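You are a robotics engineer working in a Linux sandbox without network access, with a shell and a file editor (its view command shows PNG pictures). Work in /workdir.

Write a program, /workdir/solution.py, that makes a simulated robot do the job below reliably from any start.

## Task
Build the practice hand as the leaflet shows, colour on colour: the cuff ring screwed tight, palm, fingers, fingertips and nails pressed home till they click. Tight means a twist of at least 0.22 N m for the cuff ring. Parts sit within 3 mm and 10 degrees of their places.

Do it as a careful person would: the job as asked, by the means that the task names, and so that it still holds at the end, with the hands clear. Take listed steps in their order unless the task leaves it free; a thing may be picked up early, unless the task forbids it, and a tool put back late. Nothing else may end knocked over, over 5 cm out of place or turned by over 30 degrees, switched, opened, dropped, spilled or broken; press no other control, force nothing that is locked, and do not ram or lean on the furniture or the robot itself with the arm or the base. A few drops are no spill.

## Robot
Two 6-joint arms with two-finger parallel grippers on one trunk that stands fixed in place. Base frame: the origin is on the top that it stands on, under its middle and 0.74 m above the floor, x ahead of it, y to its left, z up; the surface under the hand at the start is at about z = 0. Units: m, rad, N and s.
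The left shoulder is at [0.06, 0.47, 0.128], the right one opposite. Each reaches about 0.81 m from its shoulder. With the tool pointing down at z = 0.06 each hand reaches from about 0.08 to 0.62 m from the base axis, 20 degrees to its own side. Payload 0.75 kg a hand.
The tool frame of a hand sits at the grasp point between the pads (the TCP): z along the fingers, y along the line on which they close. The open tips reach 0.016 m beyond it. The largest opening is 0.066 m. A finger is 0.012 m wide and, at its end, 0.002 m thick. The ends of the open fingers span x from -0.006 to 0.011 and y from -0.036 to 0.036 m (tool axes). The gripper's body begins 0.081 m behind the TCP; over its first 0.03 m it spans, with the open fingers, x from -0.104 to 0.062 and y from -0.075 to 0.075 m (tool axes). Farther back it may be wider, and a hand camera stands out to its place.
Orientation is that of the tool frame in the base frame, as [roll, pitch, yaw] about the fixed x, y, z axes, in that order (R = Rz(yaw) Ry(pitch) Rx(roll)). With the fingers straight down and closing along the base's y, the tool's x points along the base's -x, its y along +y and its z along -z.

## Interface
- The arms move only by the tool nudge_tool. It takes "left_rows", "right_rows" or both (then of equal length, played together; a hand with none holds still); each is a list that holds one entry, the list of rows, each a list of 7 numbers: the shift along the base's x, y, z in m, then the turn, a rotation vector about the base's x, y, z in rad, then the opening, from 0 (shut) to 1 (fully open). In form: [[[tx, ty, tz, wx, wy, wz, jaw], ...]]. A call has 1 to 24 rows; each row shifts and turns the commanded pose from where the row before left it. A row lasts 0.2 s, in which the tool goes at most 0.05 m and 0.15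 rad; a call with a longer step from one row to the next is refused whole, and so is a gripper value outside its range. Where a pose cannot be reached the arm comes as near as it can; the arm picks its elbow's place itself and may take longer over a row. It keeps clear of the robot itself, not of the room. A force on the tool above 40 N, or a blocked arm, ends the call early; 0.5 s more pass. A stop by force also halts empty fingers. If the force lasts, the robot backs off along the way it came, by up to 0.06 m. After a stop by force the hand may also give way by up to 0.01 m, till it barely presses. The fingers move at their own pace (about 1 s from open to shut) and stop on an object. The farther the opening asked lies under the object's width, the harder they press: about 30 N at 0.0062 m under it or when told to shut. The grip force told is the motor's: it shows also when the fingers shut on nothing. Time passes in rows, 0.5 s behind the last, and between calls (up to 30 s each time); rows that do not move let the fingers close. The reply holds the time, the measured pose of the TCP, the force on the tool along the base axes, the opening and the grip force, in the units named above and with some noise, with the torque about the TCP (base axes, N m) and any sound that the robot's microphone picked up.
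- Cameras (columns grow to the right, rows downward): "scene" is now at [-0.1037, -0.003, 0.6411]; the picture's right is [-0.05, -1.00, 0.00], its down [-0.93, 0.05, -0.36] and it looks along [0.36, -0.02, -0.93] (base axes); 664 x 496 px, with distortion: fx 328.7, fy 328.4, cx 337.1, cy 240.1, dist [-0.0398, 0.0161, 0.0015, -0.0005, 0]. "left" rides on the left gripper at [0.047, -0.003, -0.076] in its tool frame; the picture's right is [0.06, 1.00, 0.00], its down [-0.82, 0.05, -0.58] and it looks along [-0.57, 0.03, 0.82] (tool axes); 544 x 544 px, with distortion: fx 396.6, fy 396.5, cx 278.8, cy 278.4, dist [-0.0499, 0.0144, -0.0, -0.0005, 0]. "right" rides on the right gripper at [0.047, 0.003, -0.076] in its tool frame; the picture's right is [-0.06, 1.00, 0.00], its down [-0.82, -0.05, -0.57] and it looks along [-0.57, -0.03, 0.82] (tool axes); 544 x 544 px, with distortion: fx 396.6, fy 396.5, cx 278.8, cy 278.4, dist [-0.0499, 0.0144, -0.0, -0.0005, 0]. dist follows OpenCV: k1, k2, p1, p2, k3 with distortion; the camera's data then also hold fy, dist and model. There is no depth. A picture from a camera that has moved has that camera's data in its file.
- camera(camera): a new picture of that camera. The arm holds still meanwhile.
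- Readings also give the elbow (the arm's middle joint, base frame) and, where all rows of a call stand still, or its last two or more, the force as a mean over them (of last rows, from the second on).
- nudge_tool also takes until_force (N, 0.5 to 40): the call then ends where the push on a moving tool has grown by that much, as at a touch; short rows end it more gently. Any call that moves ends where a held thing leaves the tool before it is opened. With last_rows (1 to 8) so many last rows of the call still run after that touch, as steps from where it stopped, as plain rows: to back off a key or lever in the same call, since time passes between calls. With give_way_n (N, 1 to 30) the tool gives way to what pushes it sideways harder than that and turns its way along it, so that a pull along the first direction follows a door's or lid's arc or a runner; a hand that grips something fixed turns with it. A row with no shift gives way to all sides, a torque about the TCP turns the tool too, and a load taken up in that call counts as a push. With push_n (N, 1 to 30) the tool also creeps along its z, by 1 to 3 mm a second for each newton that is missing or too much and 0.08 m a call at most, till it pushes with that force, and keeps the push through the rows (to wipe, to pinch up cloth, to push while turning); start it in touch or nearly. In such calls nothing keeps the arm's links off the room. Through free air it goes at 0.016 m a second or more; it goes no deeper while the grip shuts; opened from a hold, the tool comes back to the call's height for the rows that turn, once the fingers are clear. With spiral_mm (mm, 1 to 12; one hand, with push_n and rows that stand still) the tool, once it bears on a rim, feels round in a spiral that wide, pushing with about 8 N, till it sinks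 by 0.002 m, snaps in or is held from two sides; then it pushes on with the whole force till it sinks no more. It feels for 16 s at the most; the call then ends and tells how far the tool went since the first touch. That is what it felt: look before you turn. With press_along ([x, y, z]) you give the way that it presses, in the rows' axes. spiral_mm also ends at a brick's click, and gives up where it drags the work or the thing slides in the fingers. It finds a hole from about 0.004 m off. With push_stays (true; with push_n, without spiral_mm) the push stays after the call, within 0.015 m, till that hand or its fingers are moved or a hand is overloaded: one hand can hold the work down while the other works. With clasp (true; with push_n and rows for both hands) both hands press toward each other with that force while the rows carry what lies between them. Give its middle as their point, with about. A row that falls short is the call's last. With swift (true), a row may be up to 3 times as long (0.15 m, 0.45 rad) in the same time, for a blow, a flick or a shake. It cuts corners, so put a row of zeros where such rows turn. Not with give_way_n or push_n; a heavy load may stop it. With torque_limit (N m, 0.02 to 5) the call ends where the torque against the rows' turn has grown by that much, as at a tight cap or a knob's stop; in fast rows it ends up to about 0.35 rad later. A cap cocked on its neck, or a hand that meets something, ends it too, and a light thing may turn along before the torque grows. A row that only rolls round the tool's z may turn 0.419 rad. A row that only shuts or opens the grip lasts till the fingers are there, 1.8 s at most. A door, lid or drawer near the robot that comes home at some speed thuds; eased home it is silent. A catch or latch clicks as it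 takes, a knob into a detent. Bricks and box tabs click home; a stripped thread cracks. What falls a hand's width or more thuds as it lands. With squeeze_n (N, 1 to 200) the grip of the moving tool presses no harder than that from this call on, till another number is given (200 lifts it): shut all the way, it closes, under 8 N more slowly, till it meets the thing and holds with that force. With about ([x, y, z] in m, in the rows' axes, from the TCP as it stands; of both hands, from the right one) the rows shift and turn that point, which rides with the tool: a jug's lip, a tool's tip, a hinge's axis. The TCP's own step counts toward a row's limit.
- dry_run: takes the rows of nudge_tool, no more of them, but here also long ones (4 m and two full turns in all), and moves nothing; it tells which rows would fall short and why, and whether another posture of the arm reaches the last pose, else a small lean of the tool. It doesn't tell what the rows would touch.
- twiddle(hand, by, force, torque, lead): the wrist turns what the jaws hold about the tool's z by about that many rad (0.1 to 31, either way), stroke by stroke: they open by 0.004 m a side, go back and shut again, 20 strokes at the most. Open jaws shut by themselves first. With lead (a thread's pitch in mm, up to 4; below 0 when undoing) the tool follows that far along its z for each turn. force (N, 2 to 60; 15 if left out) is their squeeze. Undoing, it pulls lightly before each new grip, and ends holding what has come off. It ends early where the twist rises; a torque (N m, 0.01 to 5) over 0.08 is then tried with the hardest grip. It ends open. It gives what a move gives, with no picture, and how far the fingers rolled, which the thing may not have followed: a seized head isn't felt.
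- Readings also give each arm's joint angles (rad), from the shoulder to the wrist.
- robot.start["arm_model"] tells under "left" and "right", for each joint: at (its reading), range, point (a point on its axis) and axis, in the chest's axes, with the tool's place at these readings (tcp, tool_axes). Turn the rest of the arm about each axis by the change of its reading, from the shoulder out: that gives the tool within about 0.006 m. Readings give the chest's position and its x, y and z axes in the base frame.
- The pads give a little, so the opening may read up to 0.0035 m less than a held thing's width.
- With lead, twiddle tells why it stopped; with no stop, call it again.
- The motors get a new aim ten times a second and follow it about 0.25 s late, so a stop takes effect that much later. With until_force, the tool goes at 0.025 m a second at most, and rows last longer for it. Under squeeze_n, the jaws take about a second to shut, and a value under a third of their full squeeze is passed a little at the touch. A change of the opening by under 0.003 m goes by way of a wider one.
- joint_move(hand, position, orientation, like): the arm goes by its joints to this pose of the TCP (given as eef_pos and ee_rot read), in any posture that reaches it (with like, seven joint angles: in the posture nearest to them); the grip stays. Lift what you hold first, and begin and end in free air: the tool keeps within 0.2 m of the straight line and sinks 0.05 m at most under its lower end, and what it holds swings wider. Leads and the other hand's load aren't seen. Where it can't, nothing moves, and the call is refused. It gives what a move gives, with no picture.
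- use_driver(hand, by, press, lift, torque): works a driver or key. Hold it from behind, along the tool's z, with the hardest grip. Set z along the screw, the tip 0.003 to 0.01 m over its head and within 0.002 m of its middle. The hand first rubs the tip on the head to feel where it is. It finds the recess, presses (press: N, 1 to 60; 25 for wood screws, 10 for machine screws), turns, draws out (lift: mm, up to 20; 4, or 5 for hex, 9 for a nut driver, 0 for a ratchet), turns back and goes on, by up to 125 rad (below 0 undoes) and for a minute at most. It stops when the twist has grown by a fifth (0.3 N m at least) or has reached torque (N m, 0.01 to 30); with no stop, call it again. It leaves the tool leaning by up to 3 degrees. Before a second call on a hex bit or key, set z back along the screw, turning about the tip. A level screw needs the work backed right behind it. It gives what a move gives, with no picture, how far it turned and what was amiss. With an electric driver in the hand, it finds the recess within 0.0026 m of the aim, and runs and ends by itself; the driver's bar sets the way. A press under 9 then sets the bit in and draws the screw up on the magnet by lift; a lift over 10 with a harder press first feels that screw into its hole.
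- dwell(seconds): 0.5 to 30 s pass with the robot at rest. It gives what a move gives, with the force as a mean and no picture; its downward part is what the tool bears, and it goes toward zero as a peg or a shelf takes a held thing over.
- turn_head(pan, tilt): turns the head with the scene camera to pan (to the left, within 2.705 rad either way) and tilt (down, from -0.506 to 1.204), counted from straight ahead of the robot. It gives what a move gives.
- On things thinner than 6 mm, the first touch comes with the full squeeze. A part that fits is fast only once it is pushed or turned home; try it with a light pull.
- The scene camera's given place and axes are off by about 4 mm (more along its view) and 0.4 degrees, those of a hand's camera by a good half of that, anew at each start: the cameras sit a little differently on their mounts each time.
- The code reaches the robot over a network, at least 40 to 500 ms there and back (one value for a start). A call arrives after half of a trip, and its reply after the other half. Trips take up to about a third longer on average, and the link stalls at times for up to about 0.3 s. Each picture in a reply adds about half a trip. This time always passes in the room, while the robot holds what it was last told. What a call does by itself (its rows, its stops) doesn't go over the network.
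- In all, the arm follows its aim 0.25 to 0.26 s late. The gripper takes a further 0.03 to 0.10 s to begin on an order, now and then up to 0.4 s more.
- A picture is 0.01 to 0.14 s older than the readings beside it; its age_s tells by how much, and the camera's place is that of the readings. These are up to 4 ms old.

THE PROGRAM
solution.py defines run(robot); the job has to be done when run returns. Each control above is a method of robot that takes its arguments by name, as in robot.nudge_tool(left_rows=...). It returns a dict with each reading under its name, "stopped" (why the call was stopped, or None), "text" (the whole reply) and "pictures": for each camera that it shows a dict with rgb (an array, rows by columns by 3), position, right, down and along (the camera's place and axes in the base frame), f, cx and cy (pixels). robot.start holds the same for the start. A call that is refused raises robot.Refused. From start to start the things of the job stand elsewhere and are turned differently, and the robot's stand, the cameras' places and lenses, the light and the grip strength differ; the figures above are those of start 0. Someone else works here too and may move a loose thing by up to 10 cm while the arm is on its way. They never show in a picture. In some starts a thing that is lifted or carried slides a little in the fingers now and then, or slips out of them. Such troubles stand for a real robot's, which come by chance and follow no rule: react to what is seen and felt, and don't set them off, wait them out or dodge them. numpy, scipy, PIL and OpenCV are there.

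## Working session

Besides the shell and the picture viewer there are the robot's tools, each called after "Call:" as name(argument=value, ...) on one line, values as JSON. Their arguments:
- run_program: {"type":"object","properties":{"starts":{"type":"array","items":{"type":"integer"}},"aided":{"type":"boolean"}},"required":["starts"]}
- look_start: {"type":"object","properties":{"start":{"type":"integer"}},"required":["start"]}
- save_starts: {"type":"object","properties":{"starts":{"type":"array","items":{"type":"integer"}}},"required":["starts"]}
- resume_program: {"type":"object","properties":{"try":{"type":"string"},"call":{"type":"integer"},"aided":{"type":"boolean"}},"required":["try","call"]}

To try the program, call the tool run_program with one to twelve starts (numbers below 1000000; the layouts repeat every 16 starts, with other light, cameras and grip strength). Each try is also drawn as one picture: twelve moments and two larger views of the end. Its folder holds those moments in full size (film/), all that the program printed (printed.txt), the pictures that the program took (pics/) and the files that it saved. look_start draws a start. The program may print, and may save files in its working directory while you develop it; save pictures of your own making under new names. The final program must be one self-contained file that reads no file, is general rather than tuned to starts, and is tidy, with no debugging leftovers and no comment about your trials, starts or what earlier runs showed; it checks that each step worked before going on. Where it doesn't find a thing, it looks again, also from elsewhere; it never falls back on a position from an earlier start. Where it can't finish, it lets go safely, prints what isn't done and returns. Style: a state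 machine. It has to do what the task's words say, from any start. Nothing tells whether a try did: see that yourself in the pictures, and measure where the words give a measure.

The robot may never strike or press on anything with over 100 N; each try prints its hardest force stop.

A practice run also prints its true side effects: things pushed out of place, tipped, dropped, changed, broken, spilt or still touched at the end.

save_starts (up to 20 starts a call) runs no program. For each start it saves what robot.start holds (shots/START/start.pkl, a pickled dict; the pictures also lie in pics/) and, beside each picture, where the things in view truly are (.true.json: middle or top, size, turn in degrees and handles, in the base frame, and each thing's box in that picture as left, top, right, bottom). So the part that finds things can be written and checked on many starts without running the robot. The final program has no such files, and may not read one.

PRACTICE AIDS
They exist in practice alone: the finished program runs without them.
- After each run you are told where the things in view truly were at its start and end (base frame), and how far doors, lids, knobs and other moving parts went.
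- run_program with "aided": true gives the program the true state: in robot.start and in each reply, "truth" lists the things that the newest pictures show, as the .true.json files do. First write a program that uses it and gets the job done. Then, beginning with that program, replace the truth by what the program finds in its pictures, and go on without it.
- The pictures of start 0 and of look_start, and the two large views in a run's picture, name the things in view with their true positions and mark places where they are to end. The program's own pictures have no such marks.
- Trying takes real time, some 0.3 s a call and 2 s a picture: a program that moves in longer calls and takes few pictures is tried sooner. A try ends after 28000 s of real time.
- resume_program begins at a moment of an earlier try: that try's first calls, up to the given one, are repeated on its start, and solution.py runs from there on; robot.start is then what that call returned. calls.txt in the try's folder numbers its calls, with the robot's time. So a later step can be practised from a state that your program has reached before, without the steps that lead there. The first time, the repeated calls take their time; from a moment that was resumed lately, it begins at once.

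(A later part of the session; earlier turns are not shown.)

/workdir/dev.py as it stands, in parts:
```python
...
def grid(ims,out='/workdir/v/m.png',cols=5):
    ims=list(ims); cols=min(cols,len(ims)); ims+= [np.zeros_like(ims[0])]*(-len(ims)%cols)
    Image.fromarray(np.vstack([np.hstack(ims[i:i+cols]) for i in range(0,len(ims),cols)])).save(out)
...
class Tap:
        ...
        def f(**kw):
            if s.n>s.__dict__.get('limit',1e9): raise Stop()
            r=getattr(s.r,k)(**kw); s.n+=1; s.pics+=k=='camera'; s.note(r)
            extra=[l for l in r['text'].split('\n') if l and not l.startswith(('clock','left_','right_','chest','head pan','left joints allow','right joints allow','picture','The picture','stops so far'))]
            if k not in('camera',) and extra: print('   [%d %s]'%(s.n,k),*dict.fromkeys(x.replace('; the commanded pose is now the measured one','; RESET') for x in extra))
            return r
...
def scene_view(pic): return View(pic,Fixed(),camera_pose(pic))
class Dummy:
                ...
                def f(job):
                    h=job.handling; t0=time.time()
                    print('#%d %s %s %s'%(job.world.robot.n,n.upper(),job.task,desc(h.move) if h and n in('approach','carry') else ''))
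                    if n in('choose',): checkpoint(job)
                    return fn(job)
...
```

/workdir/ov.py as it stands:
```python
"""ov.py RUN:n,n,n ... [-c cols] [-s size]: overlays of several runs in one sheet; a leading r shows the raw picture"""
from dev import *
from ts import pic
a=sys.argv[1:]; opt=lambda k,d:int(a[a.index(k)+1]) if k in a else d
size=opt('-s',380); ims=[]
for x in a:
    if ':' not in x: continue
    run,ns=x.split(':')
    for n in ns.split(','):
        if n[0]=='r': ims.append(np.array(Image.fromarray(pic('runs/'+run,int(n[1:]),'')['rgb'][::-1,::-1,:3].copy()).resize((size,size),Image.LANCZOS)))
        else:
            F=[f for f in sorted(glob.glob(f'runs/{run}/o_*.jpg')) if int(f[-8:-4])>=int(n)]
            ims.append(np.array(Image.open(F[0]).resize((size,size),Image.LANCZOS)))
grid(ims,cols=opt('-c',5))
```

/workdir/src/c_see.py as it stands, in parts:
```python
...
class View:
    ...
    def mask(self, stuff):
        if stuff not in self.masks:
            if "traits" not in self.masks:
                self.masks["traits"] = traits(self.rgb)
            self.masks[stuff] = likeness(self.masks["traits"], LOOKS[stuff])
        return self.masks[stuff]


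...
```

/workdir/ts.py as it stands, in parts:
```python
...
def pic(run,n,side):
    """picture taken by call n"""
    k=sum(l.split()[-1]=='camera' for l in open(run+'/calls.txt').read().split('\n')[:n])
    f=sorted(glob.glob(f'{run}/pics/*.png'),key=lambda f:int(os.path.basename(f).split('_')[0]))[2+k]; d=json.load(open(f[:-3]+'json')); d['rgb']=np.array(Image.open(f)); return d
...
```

View /workdir/v/m.png

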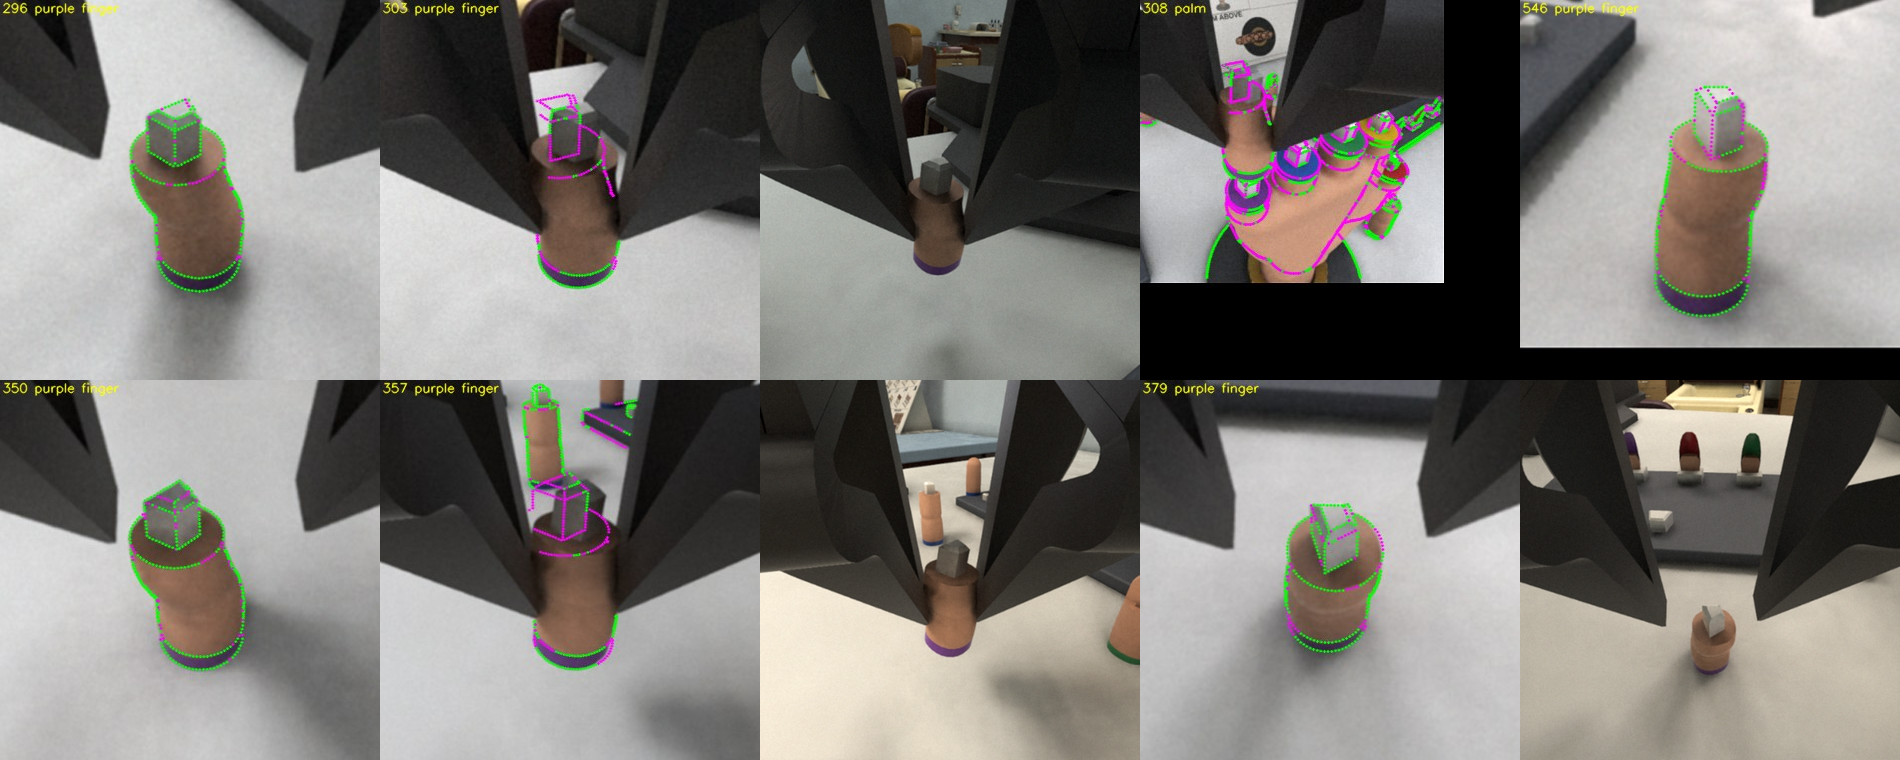

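```bash
cd /workdir; python3 lg.py 031_start5 727 810 -v | grep -v 'settle\|^#.*\(CHOOSE\|GRASP\|LET\)\|in place' | grep -v 'yellow' | cut -c1-150; python3 lg.py 031_start3 299 328 -v | cut -c1-150; python3 ov.py 031_start5:732,745,751,783,785,r792,809 031_start3:311,316,328 -c 5 && echo ok
```

```text
  look 727 r ok |blue tip m0.78 n202 d[-0.3,-0.2,0.3,0,0.1,-0.1]
    let_go TRUE blue tip [-2,1,1,0] tilt 0
#727 APPROACH the green tip l 5.5 L12 b0 ->(0.27,0.06)
  look 731 l ok |green tip m0.80 n262 d[0.5,-0.2,-0.2,0.1,0,0.2]
  look 731 l ok |green tip m0.79 n260 d[0,0,-0.1,0.1,0,0]
  look 733 l ok |green tip m0.74 n309 d[-0.1,0.3,0.2,0.1,0,0]
  look 740 l ok |green tip m0.74 n254 d[-0.2,0.1,-0.5,-0.1,0.2,0.3]
  look 740 l ok |green tip m0.75 n248 d[0,0,-0.1,0.1,0.1,0.1]
    lift True in hand [0.2,0,0.5,-0.1,0.2,-0.7] w16.5
#740 CARRY the green tip l 5.5 L12 b0 ->(0.27,0.06)
#741 PUT the green tip
  look 742 l ok |green tip m0.75 n248 d[0,0,0,-0.1,0.1,0]
    lower 746 off [0.2,-1,-0.4,-0.3,0,0] F [0,-1,13] w16.5
  look 751 l ok |green tip m0.75 n308 d[0.2,-0.1,0.1,-0.1,0,-0.4]
    let_go TRUE green tip [61,-132,-207,-15] tilt 0
    lift True in hand [-0.6,-0.1,-1.5,0.4,0,0.1] w15.8
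    lower 773 off [0,0.1,1.5,0,0,0.1] F [0,-2,1] w15.8
   [774 nudge_tool] heard: snap
    press 774 off [0,0.1,-0.1,0,0.1,0.1] F [1,-8,6] w15.8
#779 APPROACH the green tip l 1 L12 b180
  look 782 l ok |green tip m0.78 n265 d[0.4,-0.4,0.1,0,0,1.2]
  look 782 l ok |green tip m0.78 n261 d[0,0,0.1,0,0,0.1]
  look 784 l ok |green tip m0.77 n291 d[0.2,0.3,0.3,0.1,0,-0.2]
  look 793 l ok |green tip m0.82 n205 d[0.1,0.4,-0.4,0.6,0,-0.1]
  look 793 l ok |green tip m0.81 n203 d[0,0,-0.1,0.1,0,0]
    lift True in hand [1.2,-0.1,0.5,0.1,0.9,-0.2] w16.5
#793 CARRY the green tip l 1 L12 b180
  look 795 l ok |green tip m0.61 n208 d[0,0,0,-0.3,0,-0.1]
  look 795 l ok |green tip m0.62 n206 d[0,0,0,-0.1,0,0] |green finger m0.76 n114 d[0,0,-0.1,0,0,0.4]
#795 PUT the green tip
  look 797 l ok |green tip m0.62 n211 d[0,0,0,-0.4,0,-0.1]
  look 797 l ok |green tip m0.62 n209 d[0,0,0.1,-0.1,0,0] |green finger m0.77 n82 d[0,0,-0.1,0,0,0]
   [804 nudge_tool] heard: snap
    lower 804 off [0,0,0.2,-0.1,0,-0.2] F [2,-2,6] w16.5
    press 804 off [0,0,0.2,-0.1,0,-0.2] F [2,-2,6] w16.5
  look 809 l ok |green tip m0.61 n208 d[0.1,0.2,0.2,0,-0.1,0.1]
    let_go TRUE green tip [-1,1,1,-10] tilt 0
#809 APPROACH the red tip r 4.4 L55 b70
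  look 299 r ok |palm m0.85 n403 d[-0.3,-0.3,0.2,0.1,-0.1,0]
    let_go TRUE palm [-1,1,0,0] tilt 0
the palm is in place
#299 CHOOSE the palm
#299 APPROACH the purple finger l 5.3 L60 b180
  look 304 l ok |purple finger m0.84 n168 d[-0.2,-1,-0.2,-0.1,0,0.3]
  look 304 l ok |purple finger m0.87 n162 d[0,0,0,0,0,0.1]
#304 GRASP the purple finger
  look 306 l ok |purple finger m0.83 n195 d[-0.1,-0.1,0,0,0,0.1]
    settle 309 [0.9,0.4,-0.3]
  look 313 l ok |purple finger m0.58 n147 d[0,0.4,-0.1,1.3,-0.4,-1.6]
  look 313 l ok |purple finger m0.59 n150 d[0,0,0,-0.1,0,-0.6]
    lift True in hand [-0.8,-0.4,-0.9,2.6,-0.1,0.1] w14.3
#313 CARRY the purple finger l 5.3 L60 b180
  look 315 l ok |purple finger m0.70 n148 d[0.2,-0.1,-0.1,0.4,-0.8,0]
  look 315 l ok |purple finger m0.74 n146 d[0,0,0,0.1,-0.2,0.2] |palm m0.79 n219 d[-0.1,-1.1,0.2,0,0,0]
#315 PUT the purple finger
  look 317 l ok |purple finger m0.75 n146 d[0.1,0,0,0,-0.3,0.1]
  look 317 l ok |purple finger m0.75 n146 d[0,0,0,0,-0.1,0.1] |palm m0.76 n174 d[0,0,0,0,0,0]
    settle 320 [0.1,0,-0.6]
   [323 nudge_tool] heard: snap
    lower 323 off [0.3,-0.3,0.5,-0.1,0.5,0.2] F [1,2,5] w14.3
    press 323 off [0.3,-0.3,0.5,-0.1,0.5,0.2] F [1,2,5] w14.3
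#323 LET_GO the purple finger
   [324 nudge_tool] heard: pop
  look 328 l ok |purple finger m0.73 n155 d[0.2,0.1,0,0,-0.1,0.1]
    let_go no truth
the purple finger is in place
#328 CHOOSE the purple finger
#328 APPROACH the red finger l 0.8 L12 b180
ok
```

View /workdir/v/m.png

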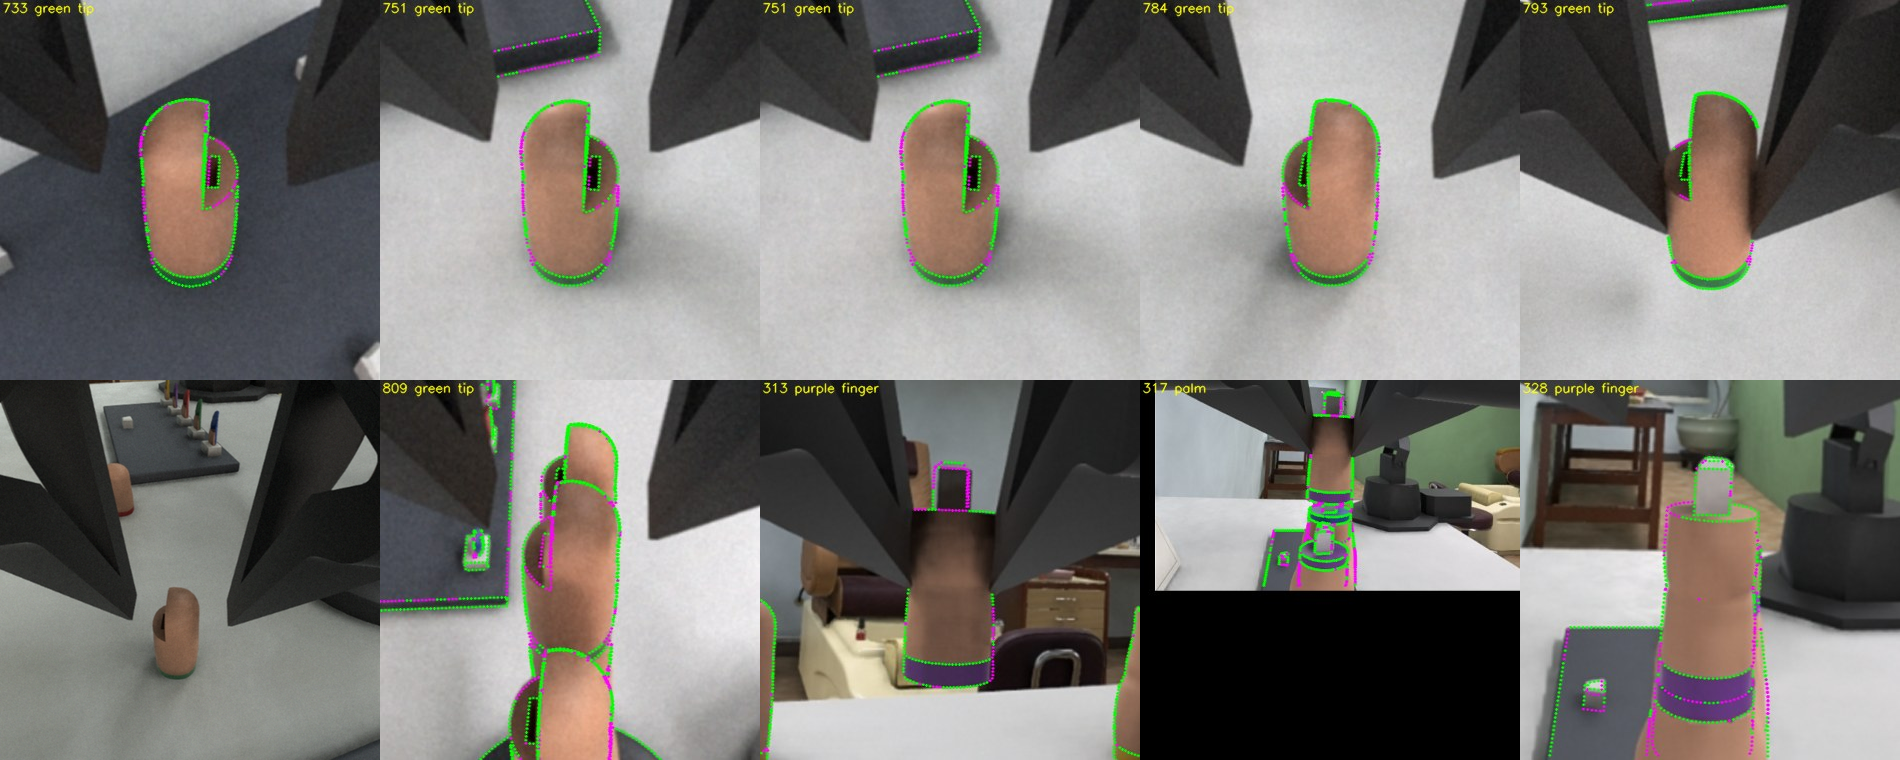

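```bash
cd /workdir; python3 lg.py 031_start3 691 790 -v | grep -v 'settle\|^#.*\(CHOOSE\|GRASP\|LET\)\|in place' | cut -c1-140 | head -50; python3 lg.py 031_start3 870 885 -v | cut -c1-140; python3 lg.py 031_start3 956 984 -v | cut -c1-140;  python3 ov.py 031_start3:694,704,712,746,750,758,762,775,r762,870 -c 5 && echo ok
```

```text
  look 691 r ok |red tip m0.86 n198 d[-0.1,0,0.2,0,0,-0.1]
    let_go TRUE red tip [-1,0,1,0] tilt 0
#691 APPROACH the blue nail r 9.2 L55 b270 ->(-0.10,-0.03)
  look 694 r ok |blue nail m0.72 n87 d[-0.6,1,0.9,0,0.1,-0.2]
  look 694 r ok |blue nail m0.72 n83 d[0,0,0,0,0,0]
  look 696 r ok |blue nail m0.65 n90 d[0.5,-0.3,0.6,0,0,-0.2]
  look 703 r ok |blue nail m0.54 n83 d[0.6,-0.2,0.1,-0.5,0,0]
  look 703 r ok |blue nail m0.55 n87 d[0.2,-0.1,0,-0.1,-0.1,0.2]
    lift True in hand [0.4,0.3,-2.3,-0.5,0.2,0.5] w12.9
#703 CARRY the blue nail r 9.2 L55 b270 ->(-0.10,-0.03)
  look 707 r ok |blue nail m0.46 n86 d[-0.2,0,-0.1,0,0,0]
  look 707 r ok |blue nail m0.46 n85 d[-0.1,0,0,0,0,0] |nail board m0.68 n257 d[2.8,-2.2,0,-0.2,0,0.2]
#707 PUT the blue nail
  look 709 r ok |blue nail m0.40 n84 d[-0.1,0,0,0,0.1,0.1]
  look 709 r ok |blue nail m0.39 n85 d[-0.1,0,0,0,0.1,0.1] |nail board m0.66 n265 d[0,0,0,0,0,0]
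    lower 714 off [1.8,-0.4,6.6,-0.8,-0.2,0.3] F [-1,-2,11] w12.9
    press 716 off [1.7,-0.3,6.5,0,-1.4,-1.1] F [2,1,21] w12.9
    draw_out 717 off [0.8,-1.1,11.5,0,-1,-1.8] F [0,0,-4] w12.9
  look 719 r ok |blue nail m0.41 n86 d[-0.1,0,0,0,-0.1,0.1]
  look 719 r ok |blue nail m0.40 n86 d[0,0,0,0,0,0] |nail board m0.62 n242 d[0.1,0,0,0,0,0]
    lower 727 off [0.8,-0.4,6.9,-0.4,-0.3,-0.1] F [-3,-5,12] w12.9
    press 729 off [1.1,-0.6,6.8,0.1,-1,-0.7] F [3,0,18] w12.9
    draw_out 730 off [-0.6,0.2,13.5,0.2,-0.3,-0.8] F [0,-1,-3] w12.9
  look 732 r ok |blue nail m0.43 n83 d[0,0,0,0,-0.2,0]
  look 732 r ok |blue nail m0.42 n84 d[0,0,0,0,0,0] |nail board m0.66 n259 d[0,0,0,0,0,0]
    lower 740 off [1,1.6,-0.2,0.1,-0.1,0.2] F [-3,-1,5] w12.9
    press 741 off [1,1.5,-0.3,0.1,-0.3,0.1] F [0,0,10] w12.9
  look 746 r ok |blue nail m0.62 n90 d[0,0.6,-0.4,-0.4,0.4,-0.4]
    let_go TRUE blue nail [-167,15,-208,13] tilt 0
#746 APPROACH the blue nail r 0.5 L24 b0
  look 749 r ok |blue nail m0.62 n114 d[-0.2,0.3,-0.2,0,-0.6,0.9]
  look 749 r ok |blue nail m0.64 n115 d[0,0.1,0,0,0,0.2]
  look 751 r ok |blue nail m0.71 n123 d[0.3,0.1,0.2,0.1,0.1,0.1]
  look 758 r ok |blue nail m0.60 n101 d[1.3,-0.5,-0.5,-0.3,-2.8,0.9]
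  look 758 r ok |blue nail m0.60 n96 d[0,0.1,0,0.1,-0.2,0.1]
    lift True in hand [0.8,-1.5,-0.6,2.7,0.2,-2.3] w2.5
#758 CARRY the blue nail r 0.5 L24 b0
  look 760 r ok |blue nail m0.54 n94 d[0,-0.1,0,-0.2,0.1,0.1]
  look 760 r ok |blue nail m0.52 n94 d[0,0,0,0,0,0.1] |blue tip m0.74 n182 d[-1,1.5,-0.2,0.1,0,0.4]
#760 PUT the blue nail
  look 762 r ok |blue nail m0.55 n81 d[0,0,0,0,0,0.1]
  look 762 r ok |blue nail m0.56 n82 d[0,-0.1,0,-0.2,0,0.1] |blue tip m0.78 n162 d[-0.2,0.5,-0.4,0,0.1,-0.3]
    lower 768 off [0,-0.5,6.6,-0.2,-0.6,0] F [3,1,2] w2.5
    press 770 off [-2.6,-0.6,5.2,-0.5,-0.2,-0.2] F [2,2,4] w2.5
    draw_out 771 off [-3,0.3,14.2,-0.5,-0.1,-0.2] F [-3,-8,-4] w2.5
  look 773 r ok |blue nail m0.46 n91 d[0,-0.3,0,-0.3,-0.2,0.2]
  look 773 r ok |blue nail m0.48 n88 d[0,-0.1,0,-0.2,0,0.1] |blue tip m0.75 n152 d[0.2,0.4,-0.5,0,0,-0.1]
    lower 779 off [1.3,-0.2,6.5,-0.2,-1,0.2] F [0,0,8] w2.5
    press 781 off [0.1,-1.4,5.6,-0.5,-0.7,0.1] F [-1,-3,10] w2.3
    draw_out 782 off [-0.8,-1,10.5,-0.4,-0.4,0.2] F [-4,-8,-4] w2.5
    settle 875 [1.9,-1,-0.4]
    lower 876 off [1.5,0.3,7.3,-0.3,-0.5,-0.1] F [6,8,6] w2.5
    press 878 off [-1.6,0.3,6.6,-0.7,-0.4,0] F [0,0,4] w2.5
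    draw_out 879 off [-2.9,0.8,12.8,-0.9,0,0.3] F [-3,-7,-4] w2.5
the blue nail: the blue nail does not go in
#879 RECOVER the blue nail
    draw_out 880 off [-2.6,0.9,13,-1,-0.1,0.3] F [-2,-7,-4] w2.5
#880 CARRY the blue nail r 4.7 L24 b0 ->(-0.10,-0.03)
   [881 nudge_tool] stopped in row 6 (right hand): the force on the tool passed its limit at 49 N (the readings are from after the stop); RE
the blue nail: the right arm was stopped: stopped in row 6 (right hand): the force on the tool passed its limit at 49 N (the readings are fr
#881 RECOVER the blue nail
  look 956 r ok |purple nail m0.65 n126 d[-0.2,-0.1,0,0,-0.6,-1]
    let_go no truth
#956 CHOOSE the purple nail
#956 APPROACH the purple nail r 5.1 L24 b0
  look 959 r ok |purple nail m0.63 n106 d[-0.2,-0.5,-0.3,-0.1,-0.1,-0.1]
  look 959 r ok |purple nail m0.63 n115 d[0,-0.2,-0.1,-0.1,0,-0.1]
#959 GRASP the purple nail
  look 961 r ok |purple nail m0.63 n120 d[0.2,-0.2,0.1,-0.1,0,-0.2]
    settle 964 [0.2,0.8,-0.3]
  look 968 r ok |purple nail m0.55 n95 d[-1.3,0.8,-0.3,1,2.5,-1.8]
  look 968 r ok |purple nail m0.57 n96 d[-0.1,0,0,0,0.2,-0.4]
    lift True in hand [0.9,-1.5,-0.9,3.7,1,0.9] w2.7
#968 CARRY the purple nail r 5.1 L24 b0
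  look 971 r ok |purple nail m0.53 n95 d[0,0.2,0,0.2,-0.1,0]
  look 971 r ok |purple nail m0.51 n93 d[0,0.1,0,0.1,0,0] |purple tip m0.81 n171 d[0.5,0.1,0,0,0.1,-0.8]
#971 PUT the purple nail
   [972 nudge_tool] heard: snap
  look 973 r ok |purple nail m0.58 n90 d[0,0.1,0,0.1,0.1,0]
  look 973 r ok |purple nail m0.57 n91 d[0,0.1,0,0.1,0,0] |purple tip m0.79 n109 d[0.4,-0.2,-0.3,0,0.1,-0.1]
    settle 979 [0.2,-1.1,-0.3]
    lower 979 off [-1,-0.4,8.2,0,0.2,-0.1] F [3,6,0] w2.7
    press 979 off [-1,-0.4,8.2,0,0.2,-0.1] F [3,6,0] w2.7
    press 979 off [-1,-0.4,8.2,0,0.2,-0.1] F [3,6,0] w2.7
#979 LET_GO the purple nail
   [981 nudge_tool] heard: thud
  look 984 r FAIL |purple nail m0.03 n111 d[0,0,0,0,0,0]
  look 984 r FAIL |purple nail m0.02 n111 d[0,0,0,0,0,0]
the purple nail: the purple nail is not where it was
#984 RECOVER the purple nail
ok
```

View /workdir/v/m.png

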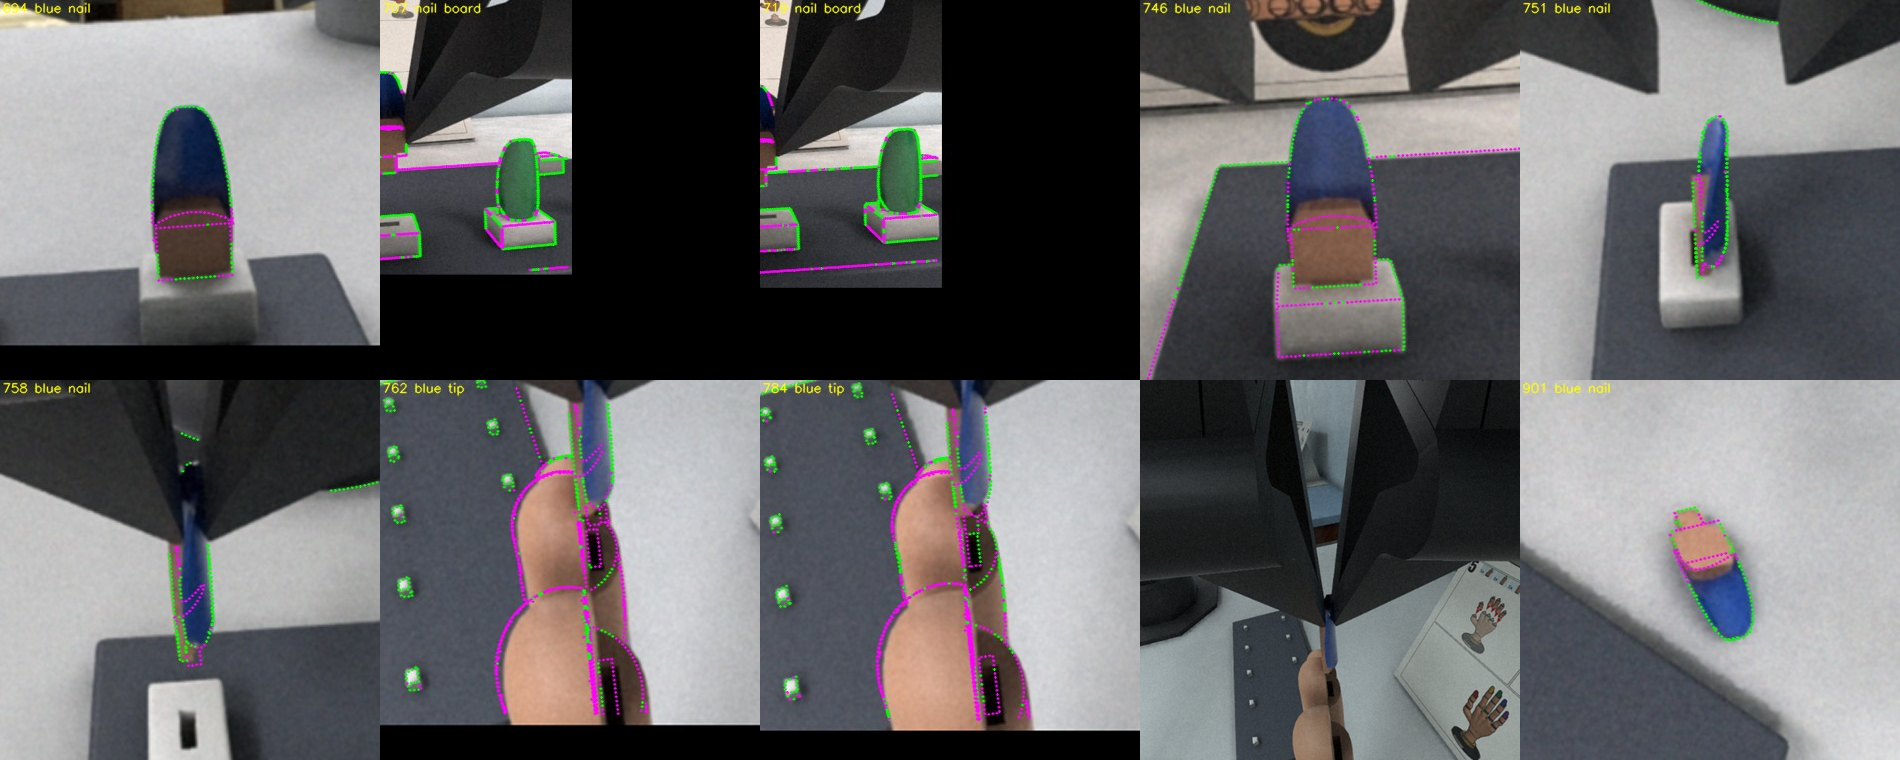

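```bash
cd /workdir; grep -n "heard" runs/031_start3/log.txt | grep -v "heard: snap$" | cut -c1-260; sed -n '1,215p' src/b_shape.py
```

```text
212:   [324 nudge_tool] heard: pop
624:   [886 nudge_tool] heard: thud stops so far: 1, the hardest at 49 N
749:   [972 nudge_tool] heard: snap stops so far: 1, the hardest at 49 N
764:   [981 nudge_tool] heard: thud stops so far: 1, the hardest at 49 N
# ---------------------------------------------------------------- shapes of the parts (mm)
# A part's frame: origin under its socket, z up, the thumb toward -x, the nails toward -y.

ANY, SKIN, WHITE, DARK, METAL, HOLE, RED, YELLOW, GREEN, BLUE, PURPLE, GOLD, JAW = range(13)
COLOURS = ("red", "yellow", "green", "blue", "purple")
PAINT = dict(zip(COLOURS, (RED, YELLOW, GREEN, BLUE, PURPLE)))


class Shape:
    """A stack of convex slabs and flat faces. Pieces of one surface have no edge between them.
    For keeping clear of it there are coarser blocks: middle, half sizes and the corners' radius."""

    def __init__(self):
        self.chunks, self.pieces, self.blocks, self.count, self.surfaces = [], [], [], 0, 0

    def block(self, rings, rounded):
        first = 0
        for k in range(1, len(rings)):
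            if k == len(rings) - 1 or abs(rings[k][0, 2] - rings[first][0, 2]) >= 14:
                points = np.concatenate(rings[first:k + 1]) * MM
                half = np.ptp(points, axis=0) / 2
                self.blocks.append(np.r_[points.min(0) + half, half, half[:2].min() * rounded])
                first = k

    def surface(self):
        self.surfaces += 1
        return self.surfaces

    def add(self, points, stuff, surface=None, normal=(0, 0, 0), height=None, trust=1.0):
        points = np.asarray(points, float) * MM
        height = points[:, 2].mean() if height is None else height * MM
        self.chunks.append(points)
        self.pieces.append((self.count, self.count + len(points), stuff,
                            surface or self.surface(), height, trust, *normal))
        self.count += len(points)

    def loft(self, rings, stuff, cap=None, trust=1.0):
        surface = self.surface()
        self.block(rings, 1)
        for low, high in zip(rings, rings[1:]):
            self.add(np.r_[low, high], stuff, surface, trust=trust)
        if cap is not None:
            self.add(rings[-1], cap, normal=UP, trust=trust)

    def prism(self, rings, stuff, trust=1.0):
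        """A loft of few corners (counterclockwise), with an edge round every face."""
        self.block(rings, 0)
        for low, high in zip(rings, rings[1:]):
            for a in range(len(low)):
                quad = np.array([low[a - 1], low[a], high[a], high[a - 1]])
                self.add(quad, stuff, normal=np.cross(quad[1] - quad[0], quad[3] - quad[0]),
                         height=rings[-1][0, 2], trust=trust)
        self.add(rings[-1], stuff, normal=UP, trust=trust)

    def peg(self, x, y, z, size):
        wide, narrow, deep, high, bevel = size
        self.prism([key(x, y, z, wide, narrow, deep), key(x, y, z + high - bevel, wide, narrow, deep),
                    key(x, y, z + high, wide - 2.4 * bevel, narrow - 1.6 * bevel, deep - 2 * bevel)], WHITE)

    def socket(self, rim, stuff, size):
        self.add(rim, stuff, normal=-UP)
        self.add(key(0, 0, -0.02, size[0] + 2, size[1] + 1.6, size[2] + 1.6), ANY, normal=-UP, trust=0.5)

    def done(self):
        self.points = np.concatenate(self.chunks)
        table = np.array(self.pieces, float)
        self.start, self.end, self.stuff, self.surface_of = table[:, :4].T.astype(int)
        self.height, self.trust, self.normal = table[:, 4], table[:, 5], table[:, 6:]
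        self.low, self.high = self.points.min(0), self.points.max(0)
        self.middle = (self.low + self.high) / 2
        self.blocks = np.array(self.blocks)
        return self


def oval(z, rx, ry=None, x=0.0, y=0.0, corners=40):
    a = np.arange(corners) * 2 * np.pi / corners
    swell = 1 + (np.pi / corners) ** 2 / 3
    ry = rx if ry is None else ry
    return np.c_[x + swell * rx * np.cos(a), y + swell * ry * np.sin(a), np.full(corners, z)]


def key(x, y, z, wide, narrow, deep):
    return np.array([[x - wide / 2, y - deep / 2, z], [x + wide / 2, y - deep / 2, z],
                     [x + narrow / 2, y + deep / 2, z], [x - narrow / 2, y + deep / 2, z]])


def box(x, y, z, wide, deep):
    return key(x, y, z, wide, wide, deep)


def base_shape(covered):
    radius, high, boss, top = DIM["base"]
    s = Shape()
    s.loft([oval(0, radius, corners=90), oval(high, radius, corners=90)], DARK, DARK)
    s.loft([oval(high, boss), oval(top, boss)], ANY, trust=0.1)
    s.add(oval(top, boss, corners=60), METAL, normal=UP)
    if "wrist" not in covered:
        s.peg(0, 0, top, DIM["base peg"])
    return s.done()


def wrist_shape(covered):
    flange, thick, rx0, ry0, rx1, ry1, rx2, ry2, top = DIM["wrist"]
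    s = Shape()
    s.loft([oval(0, flange), oval(thick, flange)], SKIN, SKIN)
    s.socket(oval(0, flange), SKIN, DIM["base peg"])
    at = np.linspace(0, 1, 7)
    rx, ry = (np.polyval(np.polyfit([0, 0.5, 1], r, 2), at) for r in ((rx0, rx1, rx2), (ry0, ry1, ry2)))
    s.loft([oval(thick + (top - thick) * t, a, b) for t, a, b in zip(at, rx, ry)], SKIN, SKIN)
    if not covered:
        s.peg(0, 0, top, DIM["wrist peg"])
    return s.done()


def ring_shape(covered):
    grip, grip_high, outer, inner, high = DIM["ring"]
    s = Shape()
    s.loft([oval(0, grip, corners=60), oval(grip_high, grip, corners=60),
            oval(high, outer, corners=60)], GOLD, GOLD)
    s.add(oval(high + 0.02, inner, corners=60), ANY, normal=UP)
    return s.done()


def palm_shape(covered):
    s = Shape()
    for limb in ("palm body", "palm thumb"):
        rings = [oval(z, (x1 - x0) / 2, ry, (x0 + x1) / 2, y) for z, x0, x1, ry, y in DIM[limb]]
        s.loft(rings, SKIN, trust=0.05)
        if limb == "palm body":
            s.socket(rings[0], SKIN, DIM["wrist peg"])
    for colour in COLOURS:
        x, z, radius = DIM[colour + " stub"]
        band = z - DIM["band"][0]
        s.loft([oval(band - d, radius, x=x) for d in (8, 4, 0)], SKIN, trust=0.1)
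        s.loft([oval(band, radius, x=x), oval(z, radius, x=x)], PAINT[colour], PAINT[colour])
        if colour + " finger" not in covered:
            s.peg(x, 0, z, DIM["peg"])
    return s.done()


def finger_shape(colour, covered):
    foot, head, bend, top = DIM[colour + " finger"]
    band = DIM["band"][1]
    s = Shape()
    s.loft([oval(0, foot), oval(band, foot)], PAINT[colour])
    s.socket(oval(0, foot), PAINT[colour], DIM["peg"])
    rings = [oval(band, foot)]
    for t, wide, share, deep in DIM["finger profile"]:
        radius = foot + (head - foot) * t
        rings.append(oval(band + (top - band) * t, radius * wide, radius * deep, bend * share))
    s.loft(rings + [oval(top, head, x=bend)], SKIN, SKIN)
    if not covered:
        s.peg(bend, 0, top, DIM["peg"])
    return s.done()


def tip_shape(colour, covered):
    foot, radius, shelf, top, cut, slot = DIM[colour + " tip"]
    band = DIM["band"][1]
    dome, belly, slot_wide, slot_deep = DIM["tip"]
    s = Shape()
    s.loft([oval(0, foot), oval(band, foot)], PAINT[colour])
    s.socket(oval(0, foot), PAINT[colour], DIM["peg"])
    rings = [oval(band + (shelf - band) * t, foot + (radius - foot) * t + belly * 4 * t * (1 - t))
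             for t in np.linspace(0, 1, 6)]
    surface, flat = s.surface(), s.surface()
    s.block([rings[0], rings[-1]], 1)
    for low, high in zip(rings, rings[1:]):
        s.add(np.r_[low, high], SKIN, surface)
    s.add(rings[-1], SKIN, normal=UP)
    if not covered:
        s.add(box(0, -slot, shelf + 0.02, slot_wide, slot_deep), HOLE, normal=UP)
    neck = top - dome * radius
    steps = [(shelf, radius), ((shelf + neck) / 2, radius)]
    steps += [(neck + dome * radius * np.sin(a), radius * np.cos(a)) for a in np.arange(0, 85, 12) * DEG]
    rings = [np.maximum(oval(z, r), [-99, -cut, 0]) for z, r in steps]
    s.block(rings[:4], 0.8)
    s.block(rings[3:], 1)
    chords = [box(0, -cut, z, 2 * np.sqrt(max(r * r - cut * cut, 0)), 0) for z, r in steps]
    for k in range(len(steps) - 1):
        s.add(np.r_[rings[k], rings[k + 1], chords[k], chords[k + 1]], SKIN, surface)
        if k < 8:
            s.add(np.r_[chords[k], chords[k + 1]], SKIN, flat, normal=(0, -1, 0),
                  height=(steps[k][0] + steps[k + 1][0]) / 2 + 0.01)
    return s.done()


def nail_shape(colour, covered):
    """Its origin is the middle of the tab's root."""
    wide, front = DIM[colour + " nail"]
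    back, backing, backing_wide, tab_wide, tab_deep, tab_long, curve = DIM["nail"]
    s = Shape()
    if not covered:
        s.prism([box(0, 0, -tab_long, tab_wide, tab_deep), box(0, 0, 0, tab_wide, tab_deep)], SKIN)

    def arc(z, half, y):
        x = np.linspace(-1, 1, 9) * half
        return np.c_[x, y - front + x * x / (curve * wide), np.full(9, z)]

    arcs = [arc(z, share * wide / 2, y) for z, share, y in DIM["nail profile"]]
    shell, skin = s.surface(), s.surface()
    half = backing_wide * wide / 2
    s.block([arcs[0], np.concatenate(arcs)], 0.5)
    for k, (low, high) in enumerate(zip(arcs, arcs[1:])):
        z0, z1 = low[0, 2], high[0, 2]
        s.add(np.r_[low, high, low + (0, 0.8, 0), high + (0, 0.8, 0)], PAINT[colour], shell, height=(z0 + z1) / 2)
        if k < 3:
            block = np.concatenate([box(0, back - 0.5, z, 2 * half, 1) for z in (z0, backing if k == 2 else z1)])
            for side in (-1, 1):
                s.add(block, SKIN, skin, normal=(0, side, 0), height=(z0 + z1) / 2 + 0.01 * side, trust=0.5)
    s.add(np.r_[arc(backing, half - 0.5, 1.0), box(0, back - 0.5, backing, 2 * half, 1)], SKIN, normal=(0, 1, 0.1),
          height=14, trust=0.2)
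    return s.done()
```

```bash
cd /workdir; cat > t.py <<'EOF'
from dev import *
from ts import pic
ims=[]
for run,n,col in [('031_start3',758,BLUE),('031_start3',901,BLUE),('031_start3',703,BLUE),('031_start3',751,BLUE),('031_start3',968,PURPLE),('031_start9',699,YELLOW),('031_start9',759,GREEN),('031_start9',773,GREEN)]:
    F=[f for f in sorted(glob.glob(f'runs/{run}/o_*.jpg')) if int(f[-8:-4])>=n]; n=int(F[0][-8:-4])
    p=pic('runs/'+run,n,''); v=scene_view(p); m=(v.mask(col)>.5).astype(np.uint8); k,lab,st,c=cv2.connectedComponentsWithStats(m); j=1+st[1:,4].argmax(); c=c[j]+(0,-12)
    r=70; im=cv2.warpAffine(np.clip(v.rgb*1.5,0,255).astype(np.uint8),np.array([[-460/2/r,0,230+c[0]*230/r],[0,-230/r,230+c[1]*230/r]]),(460,460),flags=cv2.INTER_CUBIC)
    cv2.putText(im,f'{run} {n}',(2,12),0,.45,(255,255,0),1); ims.append(im)
grid(ims,cols=4)
EOF
python3 t.py && echo ok
```

```text
ok
```

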